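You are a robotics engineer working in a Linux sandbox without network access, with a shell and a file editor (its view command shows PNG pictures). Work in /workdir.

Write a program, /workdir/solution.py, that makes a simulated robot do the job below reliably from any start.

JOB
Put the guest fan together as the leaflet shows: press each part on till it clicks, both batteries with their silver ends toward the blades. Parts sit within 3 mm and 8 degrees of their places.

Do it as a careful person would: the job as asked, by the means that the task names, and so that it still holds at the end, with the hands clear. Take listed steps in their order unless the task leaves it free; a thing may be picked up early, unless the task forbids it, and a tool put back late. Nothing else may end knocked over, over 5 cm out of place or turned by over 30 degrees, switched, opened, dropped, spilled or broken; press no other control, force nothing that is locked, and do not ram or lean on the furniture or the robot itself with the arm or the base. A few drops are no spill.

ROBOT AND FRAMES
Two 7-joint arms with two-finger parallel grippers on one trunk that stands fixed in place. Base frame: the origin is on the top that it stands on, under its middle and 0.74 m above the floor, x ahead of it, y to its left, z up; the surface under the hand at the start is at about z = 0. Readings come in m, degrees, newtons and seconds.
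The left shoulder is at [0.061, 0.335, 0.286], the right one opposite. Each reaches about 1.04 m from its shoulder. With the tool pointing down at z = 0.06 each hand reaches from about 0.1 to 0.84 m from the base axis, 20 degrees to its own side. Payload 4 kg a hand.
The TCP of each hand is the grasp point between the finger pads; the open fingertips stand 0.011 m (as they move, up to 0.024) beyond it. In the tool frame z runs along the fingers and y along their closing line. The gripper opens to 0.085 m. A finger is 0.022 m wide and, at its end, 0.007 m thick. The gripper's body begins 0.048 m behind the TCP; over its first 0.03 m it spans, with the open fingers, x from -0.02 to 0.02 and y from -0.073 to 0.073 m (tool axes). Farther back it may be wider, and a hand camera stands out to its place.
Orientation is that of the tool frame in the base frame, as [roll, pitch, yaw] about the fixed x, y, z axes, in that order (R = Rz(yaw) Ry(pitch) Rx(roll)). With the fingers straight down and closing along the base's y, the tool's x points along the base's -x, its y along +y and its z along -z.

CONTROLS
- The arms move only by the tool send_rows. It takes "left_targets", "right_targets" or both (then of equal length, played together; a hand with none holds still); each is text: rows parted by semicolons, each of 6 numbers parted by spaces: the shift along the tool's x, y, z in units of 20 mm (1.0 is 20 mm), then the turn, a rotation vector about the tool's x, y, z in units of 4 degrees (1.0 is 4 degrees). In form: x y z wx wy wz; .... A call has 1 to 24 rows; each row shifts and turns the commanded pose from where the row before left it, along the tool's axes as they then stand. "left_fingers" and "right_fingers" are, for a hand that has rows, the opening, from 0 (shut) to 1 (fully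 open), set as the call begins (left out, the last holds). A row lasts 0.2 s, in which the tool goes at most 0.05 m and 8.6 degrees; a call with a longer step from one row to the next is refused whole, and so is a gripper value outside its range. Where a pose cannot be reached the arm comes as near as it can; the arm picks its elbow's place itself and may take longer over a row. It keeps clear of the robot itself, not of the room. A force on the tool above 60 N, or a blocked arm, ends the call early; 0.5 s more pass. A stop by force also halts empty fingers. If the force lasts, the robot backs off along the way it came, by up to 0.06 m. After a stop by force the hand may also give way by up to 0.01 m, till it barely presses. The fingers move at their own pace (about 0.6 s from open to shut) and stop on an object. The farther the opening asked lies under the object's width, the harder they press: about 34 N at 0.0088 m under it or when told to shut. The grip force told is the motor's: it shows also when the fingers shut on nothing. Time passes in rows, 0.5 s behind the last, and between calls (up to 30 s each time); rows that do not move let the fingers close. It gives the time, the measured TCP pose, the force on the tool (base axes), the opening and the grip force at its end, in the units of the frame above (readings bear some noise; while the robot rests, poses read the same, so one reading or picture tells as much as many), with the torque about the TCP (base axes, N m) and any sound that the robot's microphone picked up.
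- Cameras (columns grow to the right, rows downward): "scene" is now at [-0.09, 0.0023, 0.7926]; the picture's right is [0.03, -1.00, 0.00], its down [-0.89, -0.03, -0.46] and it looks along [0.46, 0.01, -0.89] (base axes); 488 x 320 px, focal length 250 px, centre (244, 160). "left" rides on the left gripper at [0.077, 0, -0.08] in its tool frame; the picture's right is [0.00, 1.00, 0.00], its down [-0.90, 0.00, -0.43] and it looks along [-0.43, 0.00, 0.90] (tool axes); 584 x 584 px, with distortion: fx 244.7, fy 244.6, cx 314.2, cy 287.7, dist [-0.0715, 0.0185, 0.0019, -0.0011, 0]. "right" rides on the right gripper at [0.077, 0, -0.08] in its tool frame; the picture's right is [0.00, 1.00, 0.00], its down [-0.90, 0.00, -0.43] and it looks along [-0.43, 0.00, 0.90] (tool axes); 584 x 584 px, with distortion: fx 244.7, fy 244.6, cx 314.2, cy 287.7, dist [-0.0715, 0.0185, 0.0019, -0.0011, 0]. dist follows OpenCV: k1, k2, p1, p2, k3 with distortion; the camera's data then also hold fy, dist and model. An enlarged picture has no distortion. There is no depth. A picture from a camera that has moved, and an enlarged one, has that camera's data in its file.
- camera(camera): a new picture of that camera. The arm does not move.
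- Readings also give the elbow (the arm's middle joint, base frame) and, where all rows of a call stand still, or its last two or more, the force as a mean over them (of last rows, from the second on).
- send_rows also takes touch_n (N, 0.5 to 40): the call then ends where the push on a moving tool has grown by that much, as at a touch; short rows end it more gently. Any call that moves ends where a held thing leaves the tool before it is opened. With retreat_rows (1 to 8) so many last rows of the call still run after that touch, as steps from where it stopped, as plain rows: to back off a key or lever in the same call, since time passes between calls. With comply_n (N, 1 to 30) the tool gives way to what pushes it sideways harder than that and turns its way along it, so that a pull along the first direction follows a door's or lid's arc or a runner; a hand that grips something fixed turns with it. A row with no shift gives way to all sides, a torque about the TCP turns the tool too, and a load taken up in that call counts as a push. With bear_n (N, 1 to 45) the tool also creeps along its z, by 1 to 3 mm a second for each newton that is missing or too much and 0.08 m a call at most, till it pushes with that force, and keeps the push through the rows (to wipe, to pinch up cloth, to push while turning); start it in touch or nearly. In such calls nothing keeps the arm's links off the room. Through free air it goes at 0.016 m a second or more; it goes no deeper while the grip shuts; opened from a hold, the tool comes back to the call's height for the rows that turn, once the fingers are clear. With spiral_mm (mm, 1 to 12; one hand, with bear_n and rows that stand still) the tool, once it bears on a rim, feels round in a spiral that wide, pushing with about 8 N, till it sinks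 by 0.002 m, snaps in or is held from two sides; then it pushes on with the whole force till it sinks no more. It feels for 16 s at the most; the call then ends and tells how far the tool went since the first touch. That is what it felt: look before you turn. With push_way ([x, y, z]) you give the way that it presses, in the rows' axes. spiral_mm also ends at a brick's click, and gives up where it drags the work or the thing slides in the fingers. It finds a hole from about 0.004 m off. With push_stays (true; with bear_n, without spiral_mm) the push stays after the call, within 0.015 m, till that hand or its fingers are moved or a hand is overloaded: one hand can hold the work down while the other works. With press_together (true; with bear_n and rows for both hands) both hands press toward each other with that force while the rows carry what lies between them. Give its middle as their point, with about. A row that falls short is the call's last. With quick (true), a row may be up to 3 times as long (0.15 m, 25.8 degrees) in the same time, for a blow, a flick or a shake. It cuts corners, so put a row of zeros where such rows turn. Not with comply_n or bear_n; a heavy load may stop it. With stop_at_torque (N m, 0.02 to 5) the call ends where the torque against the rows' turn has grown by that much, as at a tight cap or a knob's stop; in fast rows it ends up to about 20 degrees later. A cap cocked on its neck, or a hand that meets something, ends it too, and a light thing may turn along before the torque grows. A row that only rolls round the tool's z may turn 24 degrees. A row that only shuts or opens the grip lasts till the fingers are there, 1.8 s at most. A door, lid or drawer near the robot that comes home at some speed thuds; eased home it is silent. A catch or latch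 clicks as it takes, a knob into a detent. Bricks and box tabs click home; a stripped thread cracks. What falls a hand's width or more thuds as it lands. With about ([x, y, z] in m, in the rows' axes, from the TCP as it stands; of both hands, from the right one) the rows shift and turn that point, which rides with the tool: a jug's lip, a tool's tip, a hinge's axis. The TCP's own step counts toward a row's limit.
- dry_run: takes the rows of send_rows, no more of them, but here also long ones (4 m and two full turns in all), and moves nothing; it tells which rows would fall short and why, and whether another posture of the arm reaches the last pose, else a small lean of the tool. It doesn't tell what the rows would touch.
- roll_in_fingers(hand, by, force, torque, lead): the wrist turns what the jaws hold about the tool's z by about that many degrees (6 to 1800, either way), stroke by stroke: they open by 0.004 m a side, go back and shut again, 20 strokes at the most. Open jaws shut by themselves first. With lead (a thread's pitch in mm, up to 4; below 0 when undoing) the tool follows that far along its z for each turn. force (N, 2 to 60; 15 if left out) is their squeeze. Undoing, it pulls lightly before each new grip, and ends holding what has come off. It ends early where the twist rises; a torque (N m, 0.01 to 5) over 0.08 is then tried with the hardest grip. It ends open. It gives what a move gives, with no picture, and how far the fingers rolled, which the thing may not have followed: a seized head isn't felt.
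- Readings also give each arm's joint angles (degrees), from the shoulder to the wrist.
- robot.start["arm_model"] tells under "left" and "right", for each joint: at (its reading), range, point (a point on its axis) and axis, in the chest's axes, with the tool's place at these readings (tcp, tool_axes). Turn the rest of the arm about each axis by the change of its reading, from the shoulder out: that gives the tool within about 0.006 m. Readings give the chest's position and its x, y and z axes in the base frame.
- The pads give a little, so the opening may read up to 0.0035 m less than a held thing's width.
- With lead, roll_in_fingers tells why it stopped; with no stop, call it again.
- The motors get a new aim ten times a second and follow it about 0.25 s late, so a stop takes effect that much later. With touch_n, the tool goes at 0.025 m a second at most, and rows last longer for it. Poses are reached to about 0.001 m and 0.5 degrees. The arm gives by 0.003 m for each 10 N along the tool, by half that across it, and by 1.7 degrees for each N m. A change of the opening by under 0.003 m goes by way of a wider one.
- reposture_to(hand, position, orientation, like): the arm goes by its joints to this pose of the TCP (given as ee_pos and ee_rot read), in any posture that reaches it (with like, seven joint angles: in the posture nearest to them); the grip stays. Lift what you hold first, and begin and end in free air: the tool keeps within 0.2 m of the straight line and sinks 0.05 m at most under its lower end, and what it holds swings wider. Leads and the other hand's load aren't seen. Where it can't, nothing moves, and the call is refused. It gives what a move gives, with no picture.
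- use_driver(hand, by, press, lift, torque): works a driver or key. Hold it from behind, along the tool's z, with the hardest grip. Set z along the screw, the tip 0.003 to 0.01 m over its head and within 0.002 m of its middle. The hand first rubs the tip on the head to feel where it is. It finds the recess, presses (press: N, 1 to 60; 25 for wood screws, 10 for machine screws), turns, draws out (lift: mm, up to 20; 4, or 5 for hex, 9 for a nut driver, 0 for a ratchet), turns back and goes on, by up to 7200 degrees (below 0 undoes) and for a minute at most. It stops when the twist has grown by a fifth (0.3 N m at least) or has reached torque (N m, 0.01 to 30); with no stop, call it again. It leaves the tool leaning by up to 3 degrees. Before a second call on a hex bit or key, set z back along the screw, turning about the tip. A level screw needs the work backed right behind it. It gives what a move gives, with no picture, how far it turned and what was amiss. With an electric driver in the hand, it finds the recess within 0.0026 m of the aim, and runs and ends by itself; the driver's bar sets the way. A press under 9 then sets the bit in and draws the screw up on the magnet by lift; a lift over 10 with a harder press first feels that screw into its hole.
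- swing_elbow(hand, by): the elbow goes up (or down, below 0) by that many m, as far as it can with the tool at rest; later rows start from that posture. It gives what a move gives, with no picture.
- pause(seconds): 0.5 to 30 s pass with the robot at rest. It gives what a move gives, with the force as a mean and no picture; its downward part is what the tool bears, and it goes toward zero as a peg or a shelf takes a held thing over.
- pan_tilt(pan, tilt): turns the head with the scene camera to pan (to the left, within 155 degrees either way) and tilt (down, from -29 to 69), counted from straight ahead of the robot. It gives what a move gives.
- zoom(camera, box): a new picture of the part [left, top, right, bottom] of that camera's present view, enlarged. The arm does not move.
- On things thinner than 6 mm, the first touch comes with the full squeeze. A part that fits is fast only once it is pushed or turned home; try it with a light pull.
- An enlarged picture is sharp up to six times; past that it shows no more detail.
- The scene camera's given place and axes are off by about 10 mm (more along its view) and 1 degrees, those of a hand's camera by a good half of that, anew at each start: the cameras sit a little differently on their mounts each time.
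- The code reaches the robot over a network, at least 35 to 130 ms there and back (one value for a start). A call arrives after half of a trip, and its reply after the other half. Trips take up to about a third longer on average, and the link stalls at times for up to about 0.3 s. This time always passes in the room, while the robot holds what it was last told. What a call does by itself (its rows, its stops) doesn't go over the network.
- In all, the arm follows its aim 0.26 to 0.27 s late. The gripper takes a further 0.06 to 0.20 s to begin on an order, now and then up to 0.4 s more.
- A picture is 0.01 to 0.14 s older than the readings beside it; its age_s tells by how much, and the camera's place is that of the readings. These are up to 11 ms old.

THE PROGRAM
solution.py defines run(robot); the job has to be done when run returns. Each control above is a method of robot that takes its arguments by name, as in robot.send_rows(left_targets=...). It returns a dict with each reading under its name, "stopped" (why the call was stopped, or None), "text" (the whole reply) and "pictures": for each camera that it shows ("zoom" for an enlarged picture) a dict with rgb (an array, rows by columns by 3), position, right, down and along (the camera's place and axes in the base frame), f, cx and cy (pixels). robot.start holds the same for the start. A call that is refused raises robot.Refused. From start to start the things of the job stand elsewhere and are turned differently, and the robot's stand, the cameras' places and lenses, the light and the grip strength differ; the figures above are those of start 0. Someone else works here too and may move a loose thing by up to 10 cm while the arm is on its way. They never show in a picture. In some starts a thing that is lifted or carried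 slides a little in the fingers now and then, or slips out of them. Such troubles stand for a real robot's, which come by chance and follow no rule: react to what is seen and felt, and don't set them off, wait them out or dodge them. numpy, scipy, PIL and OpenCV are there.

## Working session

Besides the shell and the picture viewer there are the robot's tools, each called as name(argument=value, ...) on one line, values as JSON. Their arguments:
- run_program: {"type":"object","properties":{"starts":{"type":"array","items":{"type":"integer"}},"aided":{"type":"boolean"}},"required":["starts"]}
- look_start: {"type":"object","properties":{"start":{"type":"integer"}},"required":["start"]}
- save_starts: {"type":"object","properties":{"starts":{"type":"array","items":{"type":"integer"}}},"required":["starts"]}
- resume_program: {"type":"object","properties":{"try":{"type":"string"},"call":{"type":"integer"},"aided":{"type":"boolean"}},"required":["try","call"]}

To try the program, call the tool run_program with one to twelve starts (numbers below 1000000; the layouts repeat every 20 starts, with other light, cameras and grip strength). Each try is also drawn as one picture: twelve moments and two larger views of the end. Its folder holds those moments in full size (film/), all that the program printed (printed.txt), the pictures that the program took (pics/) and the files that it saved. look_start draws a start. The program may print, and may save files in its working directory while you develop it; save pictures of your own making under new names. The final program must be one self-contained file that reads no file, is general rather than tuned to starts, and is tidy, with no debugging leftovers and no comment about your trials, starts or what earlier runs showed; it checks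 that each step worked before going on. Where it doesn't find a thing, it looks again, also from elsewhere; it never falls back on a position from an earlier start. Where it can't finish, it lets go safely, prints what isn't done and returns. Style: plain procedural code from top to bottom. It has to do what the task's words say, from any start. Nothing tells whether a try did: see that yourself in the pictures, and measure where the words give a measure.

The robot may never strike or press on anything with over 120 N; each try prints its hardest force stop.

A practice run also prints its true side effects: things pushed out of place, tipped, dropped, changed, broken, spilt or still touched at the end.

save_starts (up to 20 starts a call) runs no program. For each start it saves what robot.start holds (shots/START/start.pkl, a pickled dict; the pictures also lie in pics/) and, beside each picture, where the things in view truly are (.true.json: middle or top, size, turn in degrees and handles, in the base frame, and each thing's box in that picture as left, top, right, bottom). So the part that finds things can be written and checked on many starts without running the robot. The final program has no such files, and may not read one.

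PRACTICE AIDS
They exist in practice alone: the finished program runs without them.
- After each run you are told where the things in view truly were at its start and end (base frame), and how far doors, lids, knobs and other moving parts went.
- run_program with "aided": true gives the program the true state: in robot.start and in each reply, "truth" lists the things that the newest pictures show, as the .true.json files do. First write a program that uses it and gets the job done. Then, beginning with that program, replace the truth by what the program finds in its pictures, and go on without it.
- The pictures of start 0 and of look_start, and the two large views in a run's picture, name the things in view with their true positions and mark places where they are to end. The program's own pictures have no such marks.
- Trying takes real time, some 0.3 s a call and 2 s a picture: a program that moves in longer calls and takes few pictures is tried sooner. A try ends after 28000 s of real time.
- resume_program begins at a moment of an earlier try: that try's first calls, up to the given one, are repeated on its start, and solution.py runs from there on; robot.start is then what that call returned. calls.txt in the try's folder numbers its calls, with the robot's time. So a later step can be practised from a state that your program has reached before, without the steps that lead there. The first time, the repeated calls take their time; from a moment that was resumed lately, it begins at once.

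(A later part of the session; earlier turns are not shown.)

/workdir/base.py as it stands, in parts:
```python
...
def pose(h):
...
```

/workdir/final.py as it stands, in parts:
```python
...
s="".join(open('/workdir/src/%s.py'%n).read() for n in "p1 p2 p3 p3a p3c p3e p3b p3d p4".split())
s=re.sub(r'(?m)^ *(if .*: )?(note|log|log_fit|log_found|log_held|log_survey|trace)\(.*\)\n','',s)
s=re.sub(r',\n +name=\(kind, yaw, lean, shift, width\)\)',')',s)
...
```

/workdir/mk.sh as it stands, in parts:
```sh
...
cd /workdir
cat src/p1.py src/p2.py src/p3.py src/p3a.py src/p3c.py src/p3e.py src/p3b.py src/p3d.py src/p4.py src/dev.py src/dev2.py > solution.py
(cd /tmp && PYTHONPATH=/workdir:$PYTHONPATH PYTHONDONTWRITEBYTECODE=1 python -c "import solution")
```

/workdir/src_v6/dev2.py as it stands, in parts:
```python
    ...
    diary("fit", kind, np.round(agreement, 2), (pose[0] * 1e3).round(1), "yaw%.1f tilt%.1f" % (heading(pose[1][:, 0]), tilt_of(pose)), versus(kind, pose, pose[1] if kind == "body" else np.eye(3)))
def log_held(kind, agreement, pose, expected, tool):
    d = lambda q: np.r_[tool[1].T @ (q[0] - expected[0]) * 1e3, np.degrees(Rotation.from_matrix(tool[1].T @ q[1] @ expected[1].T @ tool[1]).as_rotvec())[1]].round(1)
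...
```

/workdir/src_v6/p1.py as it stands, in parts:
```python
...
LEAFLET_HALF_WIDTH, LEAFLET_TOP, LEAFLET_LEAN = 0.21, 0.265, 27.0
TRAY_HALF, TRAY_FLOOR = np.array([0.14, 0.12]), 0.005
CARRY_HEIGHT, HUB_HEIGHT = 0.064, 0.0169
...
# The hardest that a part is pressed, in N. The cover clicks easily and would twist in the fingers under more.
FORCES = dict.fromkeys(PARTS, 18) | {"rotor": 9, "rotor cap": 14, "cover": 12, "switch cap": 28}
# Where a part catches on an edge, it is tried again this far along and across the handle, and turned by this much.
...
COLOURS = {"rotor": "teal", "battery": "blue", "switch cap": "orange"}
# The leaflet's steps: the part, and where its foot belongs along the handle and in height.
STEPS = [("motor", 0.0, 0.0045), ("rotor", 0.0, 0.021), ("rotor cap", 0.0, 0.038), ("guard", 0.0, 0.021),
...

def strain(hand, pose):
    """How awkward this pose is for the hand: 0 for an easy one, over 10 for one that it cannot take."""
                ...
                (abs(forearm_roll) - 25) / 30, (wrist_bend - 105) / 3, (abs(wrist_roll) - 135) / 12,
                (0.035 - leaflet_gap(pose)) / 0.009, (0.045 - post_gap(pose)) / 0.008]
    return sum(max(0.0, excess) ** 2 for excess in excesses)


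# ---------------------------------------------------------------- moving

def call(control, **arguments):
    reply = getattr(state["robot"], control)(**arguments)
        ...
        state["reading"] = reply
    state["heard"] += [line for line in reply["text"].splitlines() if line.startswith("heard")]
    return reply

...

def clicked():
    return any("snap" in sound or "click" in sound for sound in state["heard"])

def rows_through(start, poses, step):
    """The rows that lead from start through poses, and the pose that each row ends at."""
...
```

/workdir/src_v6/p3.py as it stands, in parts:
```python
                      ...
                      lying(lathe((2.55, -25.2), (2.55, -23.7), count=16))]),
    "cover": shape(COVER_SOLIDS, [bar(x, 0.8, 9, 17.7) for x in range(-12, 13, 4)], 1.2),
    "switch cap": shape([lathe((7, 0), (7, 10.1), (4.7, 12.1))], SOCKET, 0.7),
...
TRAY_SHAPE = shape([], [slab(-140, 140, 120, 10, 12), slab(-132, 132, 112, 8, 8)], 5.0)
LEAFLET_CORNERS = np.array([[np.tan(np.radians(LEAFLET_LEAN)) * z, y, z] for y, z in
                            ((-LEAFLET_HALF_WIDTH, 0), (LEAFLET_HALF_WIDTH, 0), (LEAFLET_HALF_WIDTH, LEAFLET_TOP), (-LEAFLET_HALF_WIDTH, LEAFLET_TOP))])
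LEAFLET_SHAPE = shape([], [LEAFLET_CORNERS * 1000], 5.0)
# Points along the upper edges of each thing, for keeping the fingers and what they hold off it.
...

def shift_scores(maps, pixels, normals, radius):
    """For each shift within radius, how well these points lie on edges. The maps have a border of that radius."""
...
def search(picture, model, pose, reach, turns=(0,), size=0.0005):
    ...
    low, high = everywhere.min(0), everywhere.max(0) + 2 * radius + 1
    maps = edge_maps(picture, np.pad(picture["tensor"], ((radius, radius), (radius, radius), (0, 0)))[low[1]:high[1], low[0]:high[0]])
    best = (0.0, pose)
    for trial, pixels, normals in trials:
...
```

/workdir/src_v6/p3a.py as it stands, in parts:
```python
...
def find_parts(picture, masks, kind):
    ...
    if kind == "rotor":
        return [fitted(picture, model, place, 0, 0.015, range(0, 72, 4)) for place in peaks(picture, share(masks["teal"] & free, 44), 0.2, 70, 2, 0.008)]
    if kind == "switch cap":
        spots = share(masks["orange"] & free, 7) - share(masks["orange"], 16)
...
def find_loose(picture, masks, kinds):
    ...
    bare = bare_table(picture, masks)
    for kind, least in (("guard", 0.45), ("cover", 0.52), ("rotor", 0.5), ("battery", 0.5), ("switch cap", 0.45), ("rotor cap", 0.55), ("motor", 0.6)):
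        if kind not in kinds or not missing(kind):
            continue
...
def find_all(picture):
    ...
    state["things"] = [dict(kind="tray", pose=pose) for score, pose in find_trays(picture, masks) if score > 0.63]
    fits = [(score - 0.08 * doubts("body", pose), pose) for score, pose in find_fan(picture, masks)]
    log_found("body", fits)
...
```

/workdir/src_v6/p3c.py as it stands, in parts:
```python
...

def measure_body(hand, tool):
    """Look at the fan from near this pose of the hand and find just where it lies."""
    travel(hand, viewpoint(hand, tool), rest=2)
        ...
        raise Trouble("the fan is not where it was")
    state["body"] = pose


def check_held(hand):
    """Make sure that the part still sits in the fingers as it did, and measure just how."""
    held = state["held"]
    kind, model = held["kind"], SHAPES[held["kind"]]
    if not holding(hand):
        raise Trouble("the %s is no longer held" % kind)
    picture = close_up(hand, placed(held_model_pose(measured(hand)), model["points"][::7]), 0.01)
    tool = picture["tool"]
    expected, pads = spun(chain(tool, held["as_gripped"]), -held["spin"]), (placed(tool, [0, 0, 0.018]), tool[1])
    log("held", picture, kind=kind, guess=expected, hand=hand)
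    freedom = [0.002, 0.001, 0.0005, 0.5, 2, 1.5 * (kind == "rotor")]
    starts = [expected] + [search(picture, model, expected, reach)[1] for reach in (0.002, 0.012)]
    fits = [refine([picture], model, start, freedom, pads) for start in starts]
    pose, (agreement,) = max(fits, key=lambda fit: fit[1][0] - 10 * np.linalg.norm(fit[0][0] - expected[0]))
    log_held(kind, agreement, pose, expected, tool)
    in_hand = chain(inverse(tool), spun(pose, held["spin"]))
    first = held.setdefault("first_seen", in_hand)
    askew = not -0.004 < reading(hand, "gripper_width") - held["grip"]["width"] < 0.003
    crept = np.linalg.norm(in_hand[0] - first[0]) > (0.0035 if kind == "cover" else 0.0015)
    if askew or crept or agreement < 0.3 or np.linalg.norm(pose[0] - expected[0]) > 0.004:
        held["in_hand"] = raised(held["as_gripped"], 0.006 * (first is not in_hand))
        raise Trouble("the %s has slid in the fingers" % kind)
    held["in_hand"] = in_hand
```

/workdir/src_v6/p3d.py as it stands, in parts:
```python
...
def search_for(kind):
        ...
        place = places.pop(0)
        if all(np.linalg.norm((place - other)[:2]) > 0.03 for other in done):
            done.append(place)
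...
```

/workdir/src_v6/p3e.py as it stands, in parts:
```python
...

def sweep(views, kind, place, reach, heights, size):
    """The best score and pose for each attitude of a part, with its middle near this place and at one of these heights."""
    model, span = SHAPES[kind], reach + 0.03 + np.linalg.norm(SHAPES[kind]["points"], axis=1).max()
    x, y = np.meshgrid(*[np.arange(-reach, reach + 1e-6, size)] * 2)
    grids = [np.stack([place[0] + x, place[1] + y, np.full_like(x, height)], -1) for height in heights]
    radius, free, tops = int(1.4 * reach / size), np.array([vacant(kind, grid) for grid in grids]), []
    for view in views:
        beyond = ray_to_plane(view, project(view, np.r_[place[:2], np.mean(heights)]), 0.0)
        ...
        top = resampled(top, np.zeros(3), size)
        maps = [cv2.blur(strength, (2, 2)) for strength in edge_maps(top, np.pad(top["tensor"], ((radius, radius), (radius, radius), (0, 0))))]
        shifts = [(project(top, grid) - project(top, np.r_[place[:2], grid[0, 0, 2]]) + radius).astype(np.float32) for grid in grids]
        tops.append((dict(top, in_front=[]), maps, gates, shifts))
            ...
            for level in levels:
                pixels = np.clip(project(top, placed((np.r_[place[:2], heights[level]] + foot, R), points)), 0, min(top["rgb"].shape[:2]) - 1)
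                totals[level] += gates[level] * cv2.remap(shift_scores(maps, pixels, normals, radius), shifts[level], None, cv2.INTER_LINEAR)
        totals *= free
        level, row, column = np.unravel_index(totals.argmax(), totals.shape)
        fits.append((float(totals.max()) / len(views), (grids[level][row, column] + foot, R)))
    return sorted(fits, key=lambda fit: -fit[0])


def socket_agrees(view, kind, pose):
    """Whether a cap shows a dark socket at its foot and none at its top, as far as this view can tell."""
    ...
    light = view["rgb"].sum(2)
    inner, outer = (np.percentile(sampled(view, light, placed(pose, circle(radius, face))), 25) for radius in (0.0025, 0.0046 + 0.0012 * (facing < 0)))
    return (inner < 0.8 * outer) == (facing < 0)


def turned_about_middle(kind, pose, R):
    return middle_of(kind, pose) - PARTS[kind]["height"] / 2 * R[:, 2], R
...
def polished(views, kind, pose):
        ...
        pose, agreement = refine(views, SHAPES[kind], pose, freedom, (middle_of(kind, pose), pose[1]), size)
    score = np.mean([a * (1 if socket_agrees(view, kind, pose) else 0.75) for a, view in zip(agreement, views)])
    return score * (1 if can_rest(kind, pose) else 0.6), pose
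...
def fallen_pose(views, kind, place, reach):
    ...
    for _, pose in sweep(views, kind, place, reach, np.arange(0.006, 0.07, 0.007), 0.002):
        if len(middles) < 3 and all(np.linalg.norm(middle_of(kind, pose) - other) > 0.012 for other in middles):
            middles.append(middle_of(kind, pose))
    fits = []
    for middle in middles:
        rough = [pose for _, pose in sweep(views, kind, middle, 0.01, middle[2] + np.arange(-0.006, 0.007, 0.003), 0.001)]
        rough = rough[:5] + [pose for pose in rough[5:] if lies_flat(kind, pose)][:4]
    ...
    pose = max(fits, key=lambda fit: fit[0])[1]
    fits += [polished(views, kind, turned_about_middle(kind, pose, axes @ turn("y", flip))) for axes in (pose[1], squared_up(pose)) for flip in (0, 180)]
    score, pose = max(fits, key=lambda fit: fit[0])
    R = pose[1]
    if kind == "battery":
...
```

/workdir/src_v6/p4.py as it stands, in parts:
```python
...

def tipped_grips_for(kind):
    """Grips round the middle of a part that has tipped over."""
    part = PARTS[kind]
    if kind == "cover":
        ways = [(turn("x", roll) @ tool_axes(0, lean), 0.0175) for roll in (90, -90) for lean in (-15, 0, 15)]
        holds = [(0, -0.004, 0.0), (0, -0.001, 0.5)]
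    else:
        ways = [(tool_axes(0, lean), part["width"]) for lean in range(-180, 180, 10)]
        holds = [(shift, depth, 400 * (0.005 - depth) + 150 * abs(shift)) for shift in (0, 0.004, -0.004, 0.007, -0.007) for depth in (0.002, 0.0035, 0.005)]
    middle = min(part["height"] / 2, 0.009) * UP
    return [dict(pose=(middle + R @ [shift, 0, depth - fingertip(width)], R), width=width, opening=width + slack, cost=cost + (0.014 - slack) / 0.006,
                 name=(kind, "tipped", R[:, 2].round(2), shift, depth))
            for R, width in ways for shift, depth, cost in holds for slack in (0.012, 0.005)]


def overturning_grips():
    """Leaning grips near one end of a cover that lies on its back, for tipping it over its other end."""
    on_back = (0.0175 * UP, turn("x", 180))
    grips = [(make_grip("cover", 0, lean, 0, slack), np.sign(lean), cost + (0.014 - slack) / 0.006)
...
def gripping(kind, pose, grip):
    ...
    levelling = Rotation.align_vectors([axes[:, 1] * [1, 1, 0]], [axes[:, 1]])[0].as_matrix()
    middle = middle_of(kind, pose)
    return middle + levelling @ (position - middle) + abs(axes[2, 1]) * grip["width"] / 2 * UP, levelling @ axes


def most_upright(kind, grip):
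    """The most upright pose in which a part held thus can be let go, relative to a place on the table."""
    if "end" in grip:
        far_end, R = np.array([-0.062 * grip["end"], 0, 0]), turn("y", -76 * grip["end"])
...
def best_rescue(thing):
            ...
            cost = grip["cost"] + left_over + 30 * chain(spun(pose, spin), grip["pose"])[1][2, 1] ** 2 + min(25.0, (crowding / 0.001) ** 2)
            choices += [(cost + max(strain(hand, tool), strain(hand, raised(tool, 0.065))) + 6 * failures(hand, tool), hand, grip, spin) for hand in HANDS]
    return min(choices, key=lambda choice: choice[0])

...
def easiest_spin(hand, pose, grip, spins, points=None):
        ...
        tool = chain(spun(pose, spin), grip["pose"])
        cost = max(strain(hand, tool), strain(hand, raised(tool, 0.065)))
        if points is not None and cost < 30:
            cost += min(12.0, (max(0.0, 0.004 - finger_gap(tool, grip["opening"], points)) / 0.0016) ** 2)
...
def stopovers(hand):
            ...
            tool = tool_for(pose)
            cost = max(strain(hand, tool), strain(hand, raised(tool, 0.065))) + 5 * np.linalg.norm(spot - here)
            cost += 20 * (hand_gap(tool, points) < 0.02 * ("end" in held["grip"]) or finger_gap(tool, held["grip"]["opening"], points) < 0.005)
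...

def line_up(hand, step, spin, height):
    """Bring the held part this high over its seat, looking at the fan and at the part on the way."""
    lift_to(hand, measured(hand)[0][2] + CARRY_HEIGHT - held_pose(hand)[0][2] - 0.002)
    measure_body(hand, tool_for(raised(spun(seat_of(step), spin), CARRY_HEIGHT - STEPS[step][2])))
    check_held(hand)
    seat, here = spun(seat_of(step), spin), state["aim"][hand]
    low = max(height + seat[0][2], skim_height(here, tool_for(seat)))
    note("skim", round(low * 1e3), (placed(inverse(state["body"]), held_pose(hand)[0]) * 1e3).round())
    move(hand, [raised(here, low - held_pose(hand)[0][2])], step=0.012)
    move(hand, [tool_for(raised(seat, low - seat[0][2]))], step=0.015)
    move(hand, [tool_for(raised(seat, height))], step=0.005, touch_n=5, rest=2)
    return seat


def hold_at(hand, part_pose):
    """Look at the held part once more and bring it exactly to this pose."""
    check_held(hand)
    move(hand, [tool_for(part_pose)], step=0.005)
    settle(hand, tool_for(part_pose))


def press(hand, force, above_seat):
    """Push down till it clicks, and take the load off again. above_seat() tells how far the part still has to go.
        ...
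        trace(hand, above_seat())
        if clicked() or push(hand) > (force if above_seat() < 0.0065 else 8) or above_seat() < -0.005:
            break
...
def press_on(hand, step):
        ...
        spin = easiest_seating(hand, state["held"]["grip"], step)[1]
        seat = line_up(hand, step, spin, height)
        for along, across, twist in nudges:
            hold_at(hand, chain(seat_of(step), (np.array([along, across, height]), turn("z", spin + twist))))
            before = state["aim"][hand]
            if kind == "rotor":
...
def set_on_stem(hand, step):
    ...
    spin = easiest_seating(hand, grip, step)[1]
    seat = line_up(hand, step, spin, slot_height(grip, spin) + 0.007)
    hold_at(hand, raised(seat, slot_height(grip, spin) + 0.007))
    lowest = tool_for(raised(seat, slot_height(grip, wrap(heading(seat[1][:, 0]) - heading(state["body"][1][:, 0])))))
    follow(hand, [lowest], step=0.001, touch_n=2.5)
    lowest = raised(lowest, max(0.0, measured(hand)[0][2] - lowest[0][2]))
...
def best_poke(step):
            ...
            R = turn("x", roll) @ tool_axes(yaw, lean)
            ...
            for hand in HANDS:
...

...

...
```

```bash
cd /workdir; cat > /tmp/e1.py <<'E'
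exec(open('/tmp/edit4.py').read())
# fallen parts: candidates in the head and outside it
sub('src/p3e.py','''def sweep(views, kind, place, reach, heights, size):
    """The best score and pose for each attitude of a part, with its middle near this place and at one of these heights."""
''','''def in_head(points):
    return np.linalg.norm((points - state["body"][0])[..., :2], axis=-1) < 0.05


def sweep(views, kind, place, reach, heights, size):
    """The best scores and poses for each attitude of a part, with its middle near this place and at one of these heights.

    The fan's grille shows edges everywhere, so the best inside its head and the best outside it are both given.
    """
''')
sub('src/p3e.py','''                pixels = np.clip(project(top, placed((np.r_[place[:2], heights[level]] + foot, R), points)), 0, min(top["rgb"].shape[:2]) - 1)
                totals[level] += gates[level] * cv2.remap(shift_scores(maps, pixels, normals, radius), shifts[level], None, cv2.INTER_LINEAR)
        totals *= free
        level, row, column = np.unravel_index(totals.argmax(), totals.shape)
        fits.append((float(totals.max()) / len(views), (grids[level][row, column] + foot, R)))
''','''                pixels = project(top, placed((np.r_[place[:2], heights[level]] + foot, R), points))
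                scores = shift_scores(maps, np.clip(pixels, 0, min(top["rgb"].shape[:2]) - 1), normals, radius)
                totals[level] += gates[level] * cv2.remap(scores, shifts[level], None, cv2.INTER_LINEAR)
        for zone in zones:
            best = np.unravel_index((totals * zone).argmax(), totals.shape)
            fits.append((float(totals[best] * zone[best]) / len(views), (grids[best] + foot, R)))
''')
sub('src/p3e.py','''    grids = [np.stack([place[0] + x, place[1] + y, np.full_like(x, height)], -1) for height in heights]
    radius, free, tops = int(1.4 * reach / size), np.array([vacant(kind, grid) for grid in grids]), []
''','''    grids = np.array([np.stack([place[0] + x, place[1] + y, np.full_like(x, height)], -1) for height in heights])
    radius, free, tops = int(1.4 * reach / size), np.array([vacant(kind, grid) for grid in grids]), []
    zones = [free & zone for zone in (in_head(grids), ~in_head(grids)) if zone.any()]
''')
sub('src/p3e.py','''        maps = [cv2.blur(strength, (2, 2)) for strength in edge_maps(top, np.pad(top["tensor"], ((radius, radius), (radius, radius), (0, 0))))]
''','''        maps = [cv2.blur(strength, (2, 2)) for strength in edge_maps(top, bordered(top["tensor"], radius))]
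''')
sub('src/p3.py','''    maps = edge_maps(picture, np.pad(picture["tensor"], ((radius, radius), (radius, radius), (0, 0)))[low[1]:high[1], low[0]:high[0]])
''','''    maps = edge_maps(picture, bordered(picture["tensor"], radius)[low[1]:high[1], low[0]:high[0]])
''')
sub('src/p3.py','''def shift_scores(''','''def bordered(tensor, width):
    return np.pad(tensor, ((width, width), (width, width), (0, 0)))


def shift_scores(''')
sub('src/p3e.py','''        if len(middles) < 3 and all(np.linalg.norm(middle_of(kind, pose) - other) > 0.012 for other in middles):
            middles.append(middle_of(kind, pose))
    fits = []
    for middle in middles:
''','''        middle = middle_of(kind, pose)
        rivals = [other for other in middles if in_head(other) == in_head(middle)]
        if len(rivals) < 3 - in_head(middle) and all(np.linalg.norm(middle - other) > 0.012 for other in middles):
            middles.append(middle)
    fits = []
    for middle in middles + [np.r_[place[:2], floor_at(place) + 0.009]]:
''')
sub('src/p3e.py','''    fits += [polished(views, kind, turned_about_middle(kind, pose, axes @ turn("y", flip))) for axes in (pose[1], squared_up(pose)) for flip in (0, 180)]
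''','''    fits += [polished(views, kind, turned_about_middle(kind, pose, axes @ turn("y", flip)))
             for axes in (pose[1], squared_up(pose)) for flip in (0, 180)]
''')
sub('src/p3e.py','''    inner, outer = (np.percentile(sampled(view, light, placed(pose, circle(radius, face))), 25) for radius in (0.0025, 0.0046 + 0.0012 * (facing < 0)))
''','''    radii = (0.0025, 0.0058 if facing < 0 else 0.0046)
    inner, outer = (np.percentile(sampled(view, light, placed(pose, circle(radius, face))), 25) for radius in radii)
''')
sub('src/p3.py','''    "cover": shape(''','''    "cover": shape(''')
E
python /tmp/e1.py; sed -n 122p src/p3.py; OMP_NUM_THREADS=1 timeout 560 python tfall.py motor,'rotor cap','switch cap' '029*,03*' > /tmp/new_fall.txt; python /tmp/flt.py < /tmp/new_fall.txt;  OMP_NUM_THREADS=1 python tfall.py 5,11,18 045_start208
```

```text
                            ((-LEAFLET_HALF_WIDTH, 0), (LEAFLET_HALF_WIDTH, 0), (LEAFLET_HALF_WIDTH, LEAFLET_TOP), (-LEAFLET_HALF_WIDTH, LEAFLET_TOP))])
109 motor a0.49 d1.6 z0.1 t5/0; 111 motor a0.52 d2.0 z-0.8 t3/0; 112 motor a0.54 d0.8 z-3.4 t1/0; 93 rotor c a0.48 NONE t84; 96 rotor c a0.46 NONE t84; 99 rotor c a0.45 NONE t84; 101 rotor c a0.47 NONE t84; 103 rotor c a0.48 NONE t84; of 47
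5 motor a0.55 d0.4 z-0.1 t90/91; 11 motor a0.53 d0.2 z-0.4 t90/91; 18 motor a0.54 d0.4 z-0.2 t90/91; 
```

```bash
cd /workdir; cat > /tmp/tb.py <<'E'
import sys; sys.path.insert(0,'/workdir')
from fall import *
from multiprocessing import Pool
C=[c for p in '029*,03*,040*,041*,042*,043*,044*,046*,047*,048*,049*,05*'.split(',') for c in cases(p) if c['kind']=='motor']+cases('045_start208')[:8]
def one(i):
    c=C[i];r=c['views'][0];cv2.setNumThreads(1)
    state.update(things=r['things'],body=r['body'],step=r['step'],held=None)
    a,p=fallen_pose(c['views'],'motor',r['point'],0.05)
    t=c['truth'];d=np.linalg.norm((middle_of('motor',p)-t['centre'])[:2])*1e3 if t else 999
    v=[]
    for w in c['views']:
        L=np.log(w['rgb']+5.0);y=L[...,0]-L[...,2]
        v.append(np.median(sampled(w,y,placed(p,[[0,0,z] for z in (0.022,0.024,0.026,0.028)])))-np.median(y[::9,::9]))
    return '%.2f d%.0f t%.0f %s'%(a,d,tilt_of(p),np.round(v,1))
with Pool(2,maxtasksperchild=3) as pool: print(' | '.join(pool.map(one,range(len(C)),1)))
E
OMP_NUM_THREADS=1 timeout 570 python /tmp/tb.py
```

```text
Traceback (most recent call last):
  File "/tmp/tb.py", line 4, in <module>
    C=[c for p in '029*,03*,040*,041*,042*,043*,044*,046*,047*,048*,049*,05*'.split(',') for c in cases(p) if c['kind']=='motor']+cases('045_start208')[:8]
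                                                                                                  ~~~~~^^^
  File "/workdir/fall.py", line 10, in cases
    k=g[0]['kind'];T=[t for r in g for t in r['truth'] if NAMES2.get(t['name'])==k]
                                            ~^^^^^^^^^
TypeError: 'NoneType' object is not iterable
```

```bash
cd /workdir; sed -i "s/for t in r\['truth'\] if NAMES2/for t in (r['truth'] or []) if NAMES2/" fall.py; OMP_NUM_THREADS=1 timeout 570 python /tmp/tb.py
```

```text
(no output)
```

```bash
cd /workdir; pkill -f tb.py; cat > /tmp/tb.py <<'E'
import sys; sys.path.insert(0,'/workdir')
from fall import *
C=[c for p in sys.argv[1].split(',') for c in cases(p) if c['kind']=='motor'][:12]
def one(i):
    c=C[i];r=c['views'][0];cv2.setNumThreads(1)
    state.update(things=r['things'],body=r['body'],step=r['step'],held=None)
    t0=time.time()
    a,p=fallen_pose(c['views'],'motor',r['point'],0.05)
    t=c['truth'];d=np.linalg.norm((middle_of('motor',p)-t['centre'])[:2])*1e3 if t else 999
    v=[]
    for w in c['views']:
        L=np.log(w['rgb']+5.0);y=L[...,0]-L[...,2]
        v.append(np.median(sampled(w,y,placed(p,[[0,0,z] for z in (0.022,0.024,0.026,0.028)])))-np.median(y[::9,::9]))
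    return '%.2f d%.0f t%.0f %s %.0fs'%(a,d,tilt_of(p),np.round(v[:3],1),time.time()-t0)
for i in range(len(C)): print(one(i),end=' | ',flush=True)
E
(OMP_NUM_THREADS=1 timeout 400 python /tmp/tb.py '029*,03*' > /tmp/a1.txt 2>&1 &  OMP_NUM_THREADS=1 timeout 400 python /tmp/tb.py '040*,041*,042*,043*,046*,047*' > /tmp/a2.txt 2>&1; wait); cat /tmp/a1.txt; echo; cat /tmp/a2.txt; free -m | head -2
```

```text
0.68 d1 t0 [1.2 1.3 1.2] 11s | 0.69 d0 t1 [1.2 1.1 1. ] 11s | 0.69 d1 t0 [1.5 1.4 1.4] 6s | 0.71 d1 t0 [1.6 1.4 1.4] 3s | 0.76 d1 t0 [1.2 1.3 1.1] 3s | 0.72 d0 t0 [1.7 1.4 1.3] 3s | 0.49 d2 t5 [1.4 1.5 1.5] 8s | 0.56 d2 t1 [1.6 1.5 1.5] 8s | 0.52 d2 t3 [0.9 1.5 1.5] 8s | 0.54 d1 t1 [1.4 1.5 1.5] 8s | 0.61 d2 t90 [0.8 0.9 1.4] 11s | 0.70 d1 t1 [1.3 1.4 1.3] 6s | 
0.70 d1 t1 [1.3 1.4 1.3] 10s | 0.71 d0 t2 [1.3 1.3 1.3] 3s | 0.73 d0 t0 [1.3 1.3 1.3] 6s | 0.37 d355 t139 [-0.2 -0.1 -0.1] 8s | 0.37 d775 t91 [0.1 0.5 0.7] 7s | 0.36 d791 t95 [-0.1  0.8  0.1] 7s | 0.74 d0 t0 [1.3 1.2 1.4] 4s | 0.69 d1 t90 [1.1 0.6 1.1] 6s | 0.73 d1 t1 [1.3 1.4 1. ] 3s | 0.72 d1 t0 [1.5 1.5 1.3] 3s | 0.71 d1 t0 [1.4 1.3 1.3] 3s | 0.69 d0 t1 [1.4 1.7 1.5] 4s |                total        used        free      shared  buff/cache   available
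Mem:            3987         427        2925          13         920        3559
```

```bash
cd /workdir; cat > /tmp/e2.py <<'E'
exec(open('/tmp/edit4.py').read())
between('src/p3e.py','def socket_agrees','def turned_about_middle','''def markings(view, kind, pose):
    """A factor on a view's agreement: a motor shows its brass shaft, a cap a dark socket at its foot and none at its top."""
    if kind == "motor":
        warmth = np.log((view["rgb"][..., 0] + 5.0) / (view["rgb"][..., 2] + 5.0))
        shaft = sampled(view, warmth, placed(pose, np.outer([0.022, 0.024, 0.026, 0.028], UP)))
        return 1.15 if np.median(shaft) - np.median(warmth[::9, ::9]) > 0.85 else 0.9
    facing = pose[1][:, 2] @ unit(view["position"] - pose[0])
    if not kind.endswith("cap") or abs(facing) < 0.45:
        return 1.0
    face, light = PARTS[kind]["height"] * (facing > 0), view["rgb"].sum(2)
    radii = (0.0025, 0.0058 if facing < 0 else 0.0046)
    inner, outer = (np.percentile(sampled(view, light, placed(pose, circle(radius, face))), 25) for radius in radii)
    return 1.0 if (inner < 0.8 * outer) == (facing < 0) else 0.75


''')
sub('src/p3e.py','a * (1 if socket_agrees(view, kind, pose) else 0.75) for','a * markings(view, kind, pose) for')
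# long lines
between('src/p3.py','LEAFLET_CORNERS = ','LEAFLET_SHAPE','''LEAFLET_CORNERS = np.array([[np.tan(np.radians(LEAFLET_LEAN)) * z, side * LEAFLET_HALF_WIDTH, z]
                            for side, z in ((-1, 0), (1, 0), (1, LEAFLET_TOP), (-1, LEAFLET_TOP))])
''')
sub('src/p3a.py','''        return [fitted(picture, model, place, 0, 0.015, range(0, 72, 4)) for place in peaks(picture, share(masks["teal"] & free, 44), 0.2, 70, 2, 0.008)]
''','''        places = peaks(picture, share(masks["teal"] & free, 44), 0.2, 70, 2, 0.008)
        return [fitted(picture, model, place, 0, 0.015, range(0, 72, 4)) for place in places]
''')
sub('src/p3a.py','''    for kind, least in (("guard", 0.45), ("cover", 0.52), ("rotor", 0.5), ("battery", 0.5), ("switch cap", 0.45), ("rotor cap", 0.55), ("motor", 0.6)):
''','''    for kind, least in LEAST_AGREEMENT.items():
''')
sub('src/p1.py','''# The leaflet's steps:''','''# How well a part must agree with a picture from afar to count as found. The large parts are looked for first.
LEAST_AGREEMENT = {"guard": 0.45, "cover": 0.52, "rotor": 0.5, "battery": 0.5, "switch cap": 0.45, "rotor cap": 0.55, "motor": 0.6}
# The leaflet's steps:''')
# end-to-end grips for tipped round parts
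between('src/p4.py','def tipped_grips_for','def overturning_grips','''def tipped_grips_for(kind):
    """Grips round the middle of a part that has tipped over: across it, or else from end to end."""
    part = PARTS[kind]
    ends = [(turn("x", roll) @ tool_axes(0, lean), part["height"] / 2, part["height"]) for roll in (90, -90) for lean in (-15, 0, 15)]
    if kind == "cover":
        ways, holds = ends, [(0, -0.004, 0.0), (0, -0.001, 0.5)]
    else:
        ways = [(tool_axes(0, lean), min(part["height"] / 2, 0.009), part["width"]) for lean in range(-180, 180, 10)]
        ways += ends[1::3] * (kind != "battery")
        holds = [(shift, depth, 400 * (0.005 - depth) + 150 * abs(shift))
                 for shift in (0, 0.004, -0.004, 0.007, -0.007) for depth in (0.002, 0.0035, 0.005)]
    return [dict(pose=(middle * UP + R @ [shift, 0, depth - fingertip(width)], R), width=width, opening=width + slack,
                 cost=cost + (0.014 - slack) / 0.006,
                 name=(kind, "tipped", R[:, 2].round(2), R[:, 1].round(2), shift, depth))
            for R, middle, width in ways for shift, depth, cost in holds for slack in (0.012, 0.005)]


''')
sub('src/p4.py','''            choices += [(cost + max(strain(hand, tool), strain(hand, raised(tool, 0.065))) + 6 * failures(hand, tool), hand, grip, spin) for hand in HANDS]
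''','''            choices += [(cost + working_strain(hand, tool) + 6 * failures(hand, tool), hand, grip, spin) for hand in HANDS]
''')
sub('src/p4.py','''        cost = max(strain(hand, tool), strain(hand, raised(tool, 0.065)))
''','''        cost = working_strain(hand, tool)
''')
sub('src/p4.py','''cost = max(strain(hand, tool), strain(hand, raised(tool, 0.065))) + 5 *''','''cost = working_strain(hand, tool) + 5 *''')
sub('src/p4.py','''cost = max(strain(hand, tool), strain(hand, raised(tool, 0.07))) + 0.4''','''cost = working_strain(hand, tool) + 0.4''')
sub('src/p1.py','''

# ---------------------------------------------------------------- moving''','''

def working_strain(hand, pose):
    """The strain of coming down to this pose from above."""
    return max(strain(hand, pose), strain(hand, raised(pose, 0.065)))


# ---------------------------------------------------------------- moving''')
# the table's sides
sub('src/p1.py','''def strain(hand, pose):''','''def side_gap(points):
    """How far these points keep within the sides of the table, beyond which there may be a wall."""
    return TABLE_HALF_WIDTH - abs(points[..., 1] - state["table_middle"])


def strain(hand, pose):''')
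sub('src/p1.py','''(0.035 - leaflet_gap(pose)) / 0.009, (0.045 - post_gap(pose)) / 0.008]''','''(0.035 - leaflet_gap(pose)) / 0.009, (0.045 - post_gap(pose)) / 0.008,
                (HAND_BALLS[:, 3] - side_gap(placed(pose, HAND_BALLS[:, :3]))).max() / 0.008]''')
sub('src/p1.py','''TRAY_HALF, TRAY_FLOOR = np.array([0.14, 0.12]), 0.005''','''TABLE_HALF_WIDTH, TRAY_HALF, TRAY_FLOOR = 0.6, np.array([0.14, 0.12]), 0.005''')
sub('src/p3a.py','''    fits = [(score - 0.08 * doubts("body"''','''    if len(trays()) == 2:
        state["table_middle"] = np.mean([tray[0][1] for tray in trays()])
    fits = [(score - 0.08 * doubts("body"''')
sub('src/p3d.py','''        if all(np.linalg.norm((place - other)[:2]) > 0.03 for other in done):''','''        if side_gap(place) > 0.04 and all(np.linalg.norm((place - other)[:2]) > 0.03 for other in done):''')
# sounds
sub('src/p1.py','''    state["heard"] += [line for line in reply["text"].splitlines() if line.startswith("heard")]
''','''    sounds = " ".join(line for line in reply["text"].splitlines() if line.startswith("heard"))
    state["clicked"] |= "snap" in sounds or "click" in sounds
    state["came_loose"] |= "pop" in sounds
''')
between('src/p1.py','def clicked():','def rows_through','')
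s=open('src/p4.py').read().replace('clicked()','state["clicked"]'); open('src/p4.py','w').write(s)
sub('src/p4.py','''    state.update(robot=robot, reading=robot.start, heard=[], parked=dict.fromkeys(HANDS, False), leaflet=None, body=None,
                 things=[], hints={}, held=None, failed=[], mistaken=[], last_place=np.zeros(3), step=0, mounts={})
''','''    state.update(robot=robot, reading=robot.start, parked=dict.fromkeys(HANDS, False), mounts={}, held=None,
                 table_middle=0.0, leaflet=None, body=None, things=[], hints={}, last_place=np.zeros(3),
                 step=0, clicked=False, came_loose=False, failed=[], mistaken=[])
''')
sub('src/p4.py','heard=[], failed=[]','clicked=False, failed=[]')
sub('src/p4.py','''    print("Not fitted: " + ", ".join(left_over) if left_over else "The fan is put together.")''','''    if left_over:
        print("Not fitted:", ", ".join(left_over))
    if state["came_loose"]:
        print("Not done: a part was heard to pop out of its clips after it had clicked in.")
    if not left_over and not state["came_loose"]:
        print("The fan is put together.")''')
sub('src/dev2.py','NAMES = ','clicked = lambda: state["clicked"]\nNAMES = ')
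sub('tv.py','RUNS=','state.update(table_middle=0.0)\nRUNS=')
E
python /tmp/e2.py; ./mk.sh; grep -n "heard" src/p*.py; cat bst.py | head -30
```

```text
src/p1.py:214:    sounds = " ".join(line for line in reply["text"].splitlines() if line.startswith("heard"))
src/p4.py:580:        print("Not done: a part was heard to pop out of its clips after it had clicked in.")
import glob,re,sys,collections,numpy as np
B=collections.defaultdict(list);H=collections.defaultdict(list)
for p in sys.argv[1:]:
  for f in sorted(glob.glob('runs/%s*/diary.txt'%p)):
    for l in open(f):
        m=re.match(r'(\d+) (\d) fit body \[([\d.]+) *\].*T\[ *(\S+) +(\S+) ',l)
        if m and float(m[3])>0.5: B[int(m[2])].append((float(m[4]),float(m[5])))
        m=re.match(r'(\d+) (\d) held (.*?) ([\d.]+) \[(.*?)\] T\[(.*?)\]',l)
        if m and float(m[4])>0.4: H[m[3]].append(np.array(m[6].split(),float)-np.array(m[5].split(),float)[:3])
for k in sorted(B): a=np.array(B[k]);print('body',k,len(a),np.median(a,0).round(2),(1.48*np.median(abs(a-np.median(a,0)),0)).round(2))
for k in H: a=np.array(H[k]);print(k,len(a),np.median(a,0).round(2),(1.48*np.median(abs(a-np.median(a,0)),0)).round(2))
```

```bash
cd /workdir; cat > /tmp/e3.py <<'E'
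exec(open('/tmp/edit4.py').read())
sub('src/p3c.py','''def measure_body(hand, tool):
    """Look at the fan from near this pose of the hand and find just where it lies."""''','''def measure_body(hand, tool):
    """Look at the fan from near this pose of the hand and find just where it lies. Returns the picture."""''')
sub('src/p3c.py','''    state["body"] = pose


def check_held''','''    state["body"] = pose
    return picture


def measure_seat(hand):
    """Measure the fan once more round the present seat, from the very pose in which the hand is about to work there."""
    seat = seat_of(state["step"])
    picture = past_held(close_up(hand, seat[0][None], 0.055))
    log("seat", picture, hand=hand)
    pose, (agreement,) = refine([picture], fan_shape(state["step"]), state["body"], [0.0015, 0.0015, 0, 0, 0, 0.4], seat)
    log_seat(agreement, pose)
    if agreement > 0.45 and apart(pose, state["body"]) < 0.003:
        state["body"] = pose


def cap_on_stem(picture):
    """Whether the switch cap is on its stem, as far as this picture of the fan can tell."""
    top = placed(seat_of(state["step"]), circle(0.003, PARTS["switch cap"]["height"] + 0.001, 12))
    for frame, solids in picture["in_front"] + [(state["body"], fan_shape(state["step"])["planes"])]:
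        top = top[~behind(placed(inverse(frame), picture["position"]), placed(inverse(frame), top), solids)]
    note("orange", len(top), sampled(picture, colour_masks(picture)["orange"], top).sum())
    return len(top) < 6 or sampled(picture, colour_masks(picture)["orange"], top).mean() > 0.4


def check_held''')
between('src/p4.py','def line_up','def press(','''def line_up(hand, step, spin, height):
    """Bring the held part this high over its seat, looking at the fan and at the part on the way."""
    lift_to(hand, measured(hand)[0][2] + CARRY_HEIGHT - held_pose(hand)[0][2] - 0.002)
    measure_body(hand, tool_for(raised(spun(seat_of(step), spin), CARRY_HEIGHT - STEPS[step][2])))
    check_held(hand)
    seat, here = spun(seat_of(step), spin), state["aim"][hand]
    low = max(height + seat[0][2], skim_height(here, tool_for(seat)))
    note("skim", round(low * 1e3), (placed(inverse(state["body"]), held_pose(hand)[0]) * 1e3).round())
    move(hand, [raised(here, low - held_pose(hand)[0][2])], step=0.012)
    move(hand, [tool_for(raised(seat, low - seat[0][2]))], step=0.015)
    move(hand, [tool_for(raised(seat, height))], step=0.005, touch_n=5, rest=2)
    measure_seat(hand)


def hold_at(hand, part_pose):
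    """Look at the held part once more and bring it exactly to this pose."""
    check_held(hand)
    move(hand, [tool_for(part_pose)], step=0.005)
    settle(hand, tool_for(part_pose))


''')
sub('src/p4.py','''        seat = line_up(hand, step, spin, height)
        for along, across, twist in nudges:
            hold_at(hand, chain(seat_of(step), (np.array([along, across, height]), turn("z", spin + twist))))
''','''        line_up(hand, step, spin, height)
        seat = seat_of(step)
        for along, across, twist in nudges:
            hold_at(hand, chain(seat, (np.array([along, across, height]), turn("z", spin + twist))))
''')
sub('src/p4.py','''    seat = line_up(hand, step, spin, slot_height(grip, spin) + 0.007)
    hold_at(hand, raised(seat, slot_height(grip, spin) + 0.007))
    lowest = tool_for(raised(seat, slot_height(grip, wrap(heading(seat[1][:, 0]) - heading(state["body"][1][:, 0])))))
''','''    height = slot_height(grip, spin)
    line_up(hand, step, spin, height + 0.007)
    hold_at(hand, raised(spun(seat_of(step), spin), height + 0.007))
    lowest = tool_for(raised(spun(seat_of(step), spin), height))
''')
sub('src/p4.py','''            corner = R @ [-np.sign(lean) * FINGER_HALF_WIDTH, 0, fingertip(0.0)]''','''            corner = R @ [-np.sign(lean) * FINGER_HALF_WIDTH, -0.004 * np.sign(R[2, 1]) * (roll != 0), fingertip(0.0)]''')
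between('src/p4.py','def poke_home','def fit_part','''def poke_home(step, seen_there):
    """Press the switch cap home where it stands on its stem."""
    cost, hand, touch = best_poke(step)
    note("poke", round(cost, 1), hand, touch[1][:, 2].round(2))
    state["failed"].append((hand, chain(seat_of(step), touch)))
    for shift in (0.0, -0.0008, 0.0008):
        set_fingers(hand, 0.0)
        picture = measure_body(hand, raised(chain(seat_of(step), touch), 0.07))
        if not seen_there and not cap_on_stem(picture):
            raise Trouble("the switch cap is not on its stem")
        move(hand, [raised(chain(seat_of(step), touch), 0.07)])
        move(hand, [raised(chain(seat_of(step), touch), 0.016)], step=0.005, touch_n=5, rest=2)
        measure_seat(hand)
        tool = chain(seat_of(step), (touch[0] + [shift, 0, 0], touch[1]))
        move(hand, [raised(tool, 0.012)], step=0.005)
        settle(hand, raised(tool, 0.012))
        home = press(hand, FORCES["switch cap"], lambda: measured(hand)[0][2] - tool[0][2])
        move(hand, [raised(state["aim"][hand], 0.025)], step=0.008)
        move(hand, [raised(tool, 0.07)], step=0.02)
        if home:
            return
    raise Trouble("the switch cap does not click")


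''')
sub('src/p4.py','''        poke_home(step)
        return''','''        poke_home(step, seen_there=True)
        return''')
sub('src/p4.py','''            poke_home(step)
''','''            poke_home(step, seen_there=False)
''')
sub('src/p1.py','"switch cap": 28}','"switch cap": 24}')
sub('src/dev2.py','def log_held','''def log_seat(agreement, pose):
    s = np.array([STEPS[state["step"]][1], 0, 0]); b = state["body"]
    diary("seat", "%.2f" % agreement, (b[1].T @ (placed(pose, s) - placed(b, s)) * 1e3).round(1)[:2], "yaw%.1f" % wrap(heading(pose[1][:, 0]) - heading(b[1][:, 0])), versus("body", b, b[1]), versus("body", pose, b[1]))
def log_held''')
sub('final.py','log_held|','log_held|log_seat|')
E
python /tmp/e3.py; ./mk.sh; grep -n "last_place" src/p*.py | cut -c1-140
```

```text
src/p3d.py:93:    last = state["last_place"]
src/p4.py:278:    state["last_place"] = pose[0]
src/p4.py:347:        state["last_place"] = pose[0]
src/p4.py:546:        state["last_place"] = held_pose(held["hand"])[0]
src/p4.py:557:                 table_middle=0.0, leaflet=None, body=None, things=[], hints={}, last_place=np.zeros(3),
```

run_program(starts=[204,205,206,207,208,209], aided=true)

```text
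start 204: the program ran to its end; ended at 560 s after 393 calls; force stops 0; side effects: none; picture: runs/055_start204/film.png
truly, at the start (base frame, m): fan body middle [0.44, -0.006, 0.013], turned -102.0 degrees; fan motor middle [0.261, 0.164, 0.02], turned -45.0 degrees; five-blade rotor middle [0.295, 0.308, 0.016], turned -84.0 degrees; rotor cap middle [0.184, -0.016, 0.006], turned -57.0 degrees; fan guard middle [0.451, 0.232, 0.021], turned -103.0 degrees; blue battery middle [0.196, -0.076, 0.007], turned -95.0 degrees; blue battery middle [0.351, -0.374, 0.012], turned 33.0 degrees; battery cover middle [0.323, -0.268, 0.014], turned 178.0 degrees; switch cap middle [0.334, -0.22, 0.011], turned -51.0 degrees; guest fan leaflet middle [0.653, -0.045, 0.133], turned -89.0 degrees; fan handle tray middle [0.346, -0.328, 0.006], turned -87.0 degrees; fan head tray middle [0.366, 0.278, 0.006], turned -84.0 degrees
truly, at the end (base frame, m): fan body middle [0.443, -0.004, 0.013], turned -102.0 degrees; fan motor middle [0.459, 0.067, 0.019], turned 33.0 degrees; five-blade rotor middle [0.461, 0.065, 0.032], turned -36.0 degrees; rotor cap middle [0.459, 0.067, 0.044], turned 21.0 degrees; fan guard middle [0.459, 0.067, 0.037], turned -39.0 degrees; blue battery middle [0.436, -0.037, 0.02], turned -102.0 degrees; battery cover middle [0.43, -0.065, 0.021], turned -103.0 degrees; switch cap middle [0.445, 0.004, 0.018], turned -58.0 degrees
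560/8 The fan is put together.

start 205: the program ran to its end; ended at 726 s after 512 calls; force stops 0; side effects: none; picture: runs/055_start205/film.png
truly, at the start (base frame, m): fan body middle [0.196, 0.05, 0.013], turned -90.0 degrees; fan motor middle [0.2, 0.393, 0.02], turned 119.0 degrees; five-blade rotor middle [0.38, 0.182, 0.011], turned -151.0 degrees; rotor cap middle [0.147, 0.352, 0.006], turned -138.0 degrees; fan guard middle [0.303, 0.395, 0.021], turned -163.0 degrees; blue battery middle [0.416, 0.018, 0.007], turned 47.0 degrees; blue battery middle [0.348, -0.138, 0.012], turned 50.0 degrees; battery cover middle [0.419, -0.215, 0.014], turned 76.0 degrees; switch cap middle [0.294, -0.3, 0.011], turned -71.0 degrees; fan handle tray middle [0.312, -0.226, 0.006], turned -91.0 degrees; guest fan leaflet middle [0.597, 0.06, 0.133], turned -93.0 degrees; fan head tray middle [0.321, 0.345, 0.006], turned -90.0 degrees
truly, at the end (base frame, m): fan body middle [0.194, 0.049, 0.013], turned -89.0 degrees; fan motor middle [0.193, 0.122, 0.019], turned 136.0 degrees; five-blade rotor middle [0.19, 0.123, 0.032], turned 148.0 degrees; rotor cap middle [0.193, 0.122, 0.044], turned -32.0 degrees; fan guard middle [0.193, 0.122, 0.037], turned 108.0 degrees; blue battery middle [0.195, 0.016, 0.019], turned -89.0 degrees; blue battery middle [0.196, -0.041, 0.02], turned -89.0 degrees; battery cover middle [0.195, -0.013, 0.021], turned -89.0 degrees
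282/2 Trying again: the right hand does not get to its place
726/8 The fan is put together.

start 206: the program ran to its end; ended at 709 s after 480 calls; force stops 0; side effects: none; picture: runs/055_start206/film.png
truly, at the start (base frame, m): fan body middle [0.377, -0.027, 0.013], turned 89.0 degrees; fan motor middle [0.185, -0.027, 0.015], turned 124.0 degrees; five-blade rotor middle [0.274, 0.251, 0.016], turned 145.0 degrees; rotor cap middle [0.513, 0.004, 0.006], turned -174.0 degrees; fan guard middle [0.422, 0.287, 0.021], turned -89.0 degrees; blue battery middle [0.486, -0.081, 0.007], turned -46.0 degrees; blue battery middle [0.297, -0.073, 0.007], turned -90.0 degrees; battery cover middle [0.455, -0.289, 0.014], turned -85.0 degrees; switch cap middle [0.202, -0.24, 0.006], turned -44.0 degrees; guest fan leaflet middle [0.648, -0.096, 0.133], turned -90.0 degrees; fan handle tray middle [0.375, -0.333, 0.006], turned -91.0 degrees; fan head tray middle [0.358, 0.275, 0.006], turned -89.0 degrees
truly, at the end (base frame, m): fan body middle [0.376, -0.029, 0.013], turned 88.0 degrees; fan motor middle [0.373, -0.102, 0.019], turned 93.0 degrees; five-blade rotor middle [0.371, -0.1, 0.032], turned 140.0 degrees; rotor cap middle [0.373, -0.102, 0.044], turned 124.0 degrees; fan guard middle [0.373, -0.102, 0.037], turned -105.0 degrees; blue battery middle [0.377, 0.004, 0.02], turned 88.0 degrees; blue battery middle [0.379, 0.061, 0.02], turned 89.0 degrees; battery cover middle [0.378, 0.033, 0.021], turned -92.0 degrees; switch cap middle [0.376, -0.038, 0.018], turned -63.0 degrees
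142/1 Trying again: the rotor is no longer where it was
580/7 Trying again: stopped in row 1 (left hand): the held thing left the tool; the commanded pose is now the measured one
709/8 The fan is put together.

start 207: the program ran to its end; ended at 588 s after 424 calls; force stops 0; side effects: none; picture: runs/055_start207/film.png
truly, at the start (base frame, m): fan body middle [0.304, -0.048, 0.013], turned -91.0 degrees; fan motor middle [0.112, -0.003, 0.015], turned 71.0 degrees; five-blade rotor middle [0.204, 0.326, 0.016], turned -90.0 degrees; rotor cap middle [0.232, 0.126, 0.006], turned -21.0 degrees; fan guard middle [0.346, 0.236, 0.021], turned -144.0 degrees; blue battery middle [0.403, -0.094, 0.007], turned -47.0 degrees; blue battery middle [0.29, -0.254, 0.012], turned 85.0 degrees; battery cover middle [0.375, -0.377, 0.014], turned -31.0 degrees; switch cap middle [0.148, -0.142, 0.006], turned -173.0 degrees; guest fan leaflet middle [0.542, 0.057, 0.133], turned -91.0 degrees; fan handle tray middle [0.321, -0.322, 0.006], turned -94.0 degrees; fan head tray middle [0.272, 0.289, 0.006], turned -90.0 degrees
truly, at the end (base frame, m): fan body middle [0.306, -0.05, 0.013], turned -92.0 degrees; five-blade rotor middle [0.311, 0.024, 0.032], turned 36.0 degrees; rotor cap middle [0.309, 0.022, 0.044], turned 53.0 degrees; fan guard middle [0.309, 0.022, 0.037], turned -55.0 degrees; blue battery middle [0.305, -0.083, 0.02], turned -92.0 degrees; blue battery middle [0.303, -0.14, 0.02], turned -92.0 degrees; battery cover middle [0.304, -0.112, 0.021], turned 88.0 degrees; switch cap middle [0.307, -0.041, 0.018], turned -173.0 degrees
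588/8 The fan is put together.

start 208: the program ran to its end; ended at 539 s after 388 calls; force stops 0; side effects: none; picture: runs/055_start208/film.png
truly, at the start (base frame, m): fan body middle [0.347, -0.019, 0.013], turned -84.0 degrees; fan motor middle [0.45, -0.015, 0.015], turned -168.0 degrees; five-blade rotor middle [0.244, 0.331, 0.016], turned -23.0 degrees; rotor cap middle [0.165, -0.136, 0.006], turned -135.0 degrees; fan guard middle [0.378, 0.287, 0.021], turned -179.0 degrees; blue battery middle [0.329, -0.252, 0.012], turned 179.0 degrees; blue battery middle [0.24, -0.12, 0.007], turned -122.0 degrees; battery cover middle [0.456, -0.339, 0.014], turned 105.0 degrees; switch cap middle [0.407, -0.345, 0.011], turned 125.0 degrees; guest fan leaflet middle [0.644, 0.022, 0.133], turned -85.0 degrees; fan head tray middle [0.33, 0.289, 0.006], turned -95.0 degrees; fan handle tray middle [0.34, -0.331, 0.006], turned -77.0 degrees
truly, at the end (base frame, m): fan body middle [0.348, -0.023, 0.013], turned -84.0 degrees; fan motor middle [0.34, 0.049, 0.019], turned -42.0 degrees; five-blade rotor middle [0.343, 0.05, 0.032], turned 10.0 degrees; rotor cap middle [0.34, 0.049, 0.044], turned -115.0 degrees; fan guard middle [0.34, 0.049, 0.037], turned 141.0 degrees; blue battery middle [0.357, -0.113, 0.02], turned -84.0 degrees; blue battery middle [0.351, -0.056, 0.02], turned -84.0 degrees; battery cover middle [0.354, -0.085, 0.021], turned -84.0 degrees; switch cap middle [0.347, -0.014, 0.018], turned -60.0 degrees
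539/8 The fan is put together.

start 209: the program ran to its end; ended at 727 s after 518 calls; force stops 0; side effects: none; picture: runs/055_start209/film.png
truly, at the start (base frame, m): fan body middle [0.388, 0.141, 0.013], turned -87.0 degrees; fan motor middle [0.246, 0.193, 0.015], turned 83.0 degrees; five-blade rotor middle [0.279, 0.433, 0.016], turned -25.0 degrees; rotor cap middle [0.298, 0.259, 0.006], turned 172.0 degrees; fan guard middle [0.413, 0.417, 0.021], turned -92.0 degrees; blue battery middle [0.253, 0.077, 0.007], turned 144.0 degrees; blue battery middle [0.28, -0.301, 0.012], turned 161.0 degrees; battery cover middle [0.232, -0.17, 0.014], turned -91.0 degrees; switch cap middle [0.362, -0.146, 0.011], turned 111.0 degrees; fan head tray middle [0.348, 0.409, 0.006], turned -92.0 degrees; fan handle tray middle [0.34, -0.186, 0.006], turned -75.0 degrees; guest fan leaflet middle [0.634, 0.129, 0.133], turned -88.0 degrees
truly, at the end (base frame, m): fan body middle [0.384, 0.14, 0.013], turned -87.0 degrees; fan motor middle [0.38, 0.212, 0.019], turned 163.0 degrees; five-blade rotor middle [0.38, 0.209, 0.032], turned -98.0 degrees; rotor cap middle [0.38, 0.212, 0.044], turned -95.0 degrees; fan guard middle [0.38, 0.212, 0.037], turned -133.0 degrees; blue battery middle [0.386, 0.106, 0.019], turned -87.0 degrees; battery cover middle [0.388, 0.078, 0.021], turned -87.0 degrees
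362/4 Trying again: the battery is no longer where it was
727/8 The fan is put together.
```

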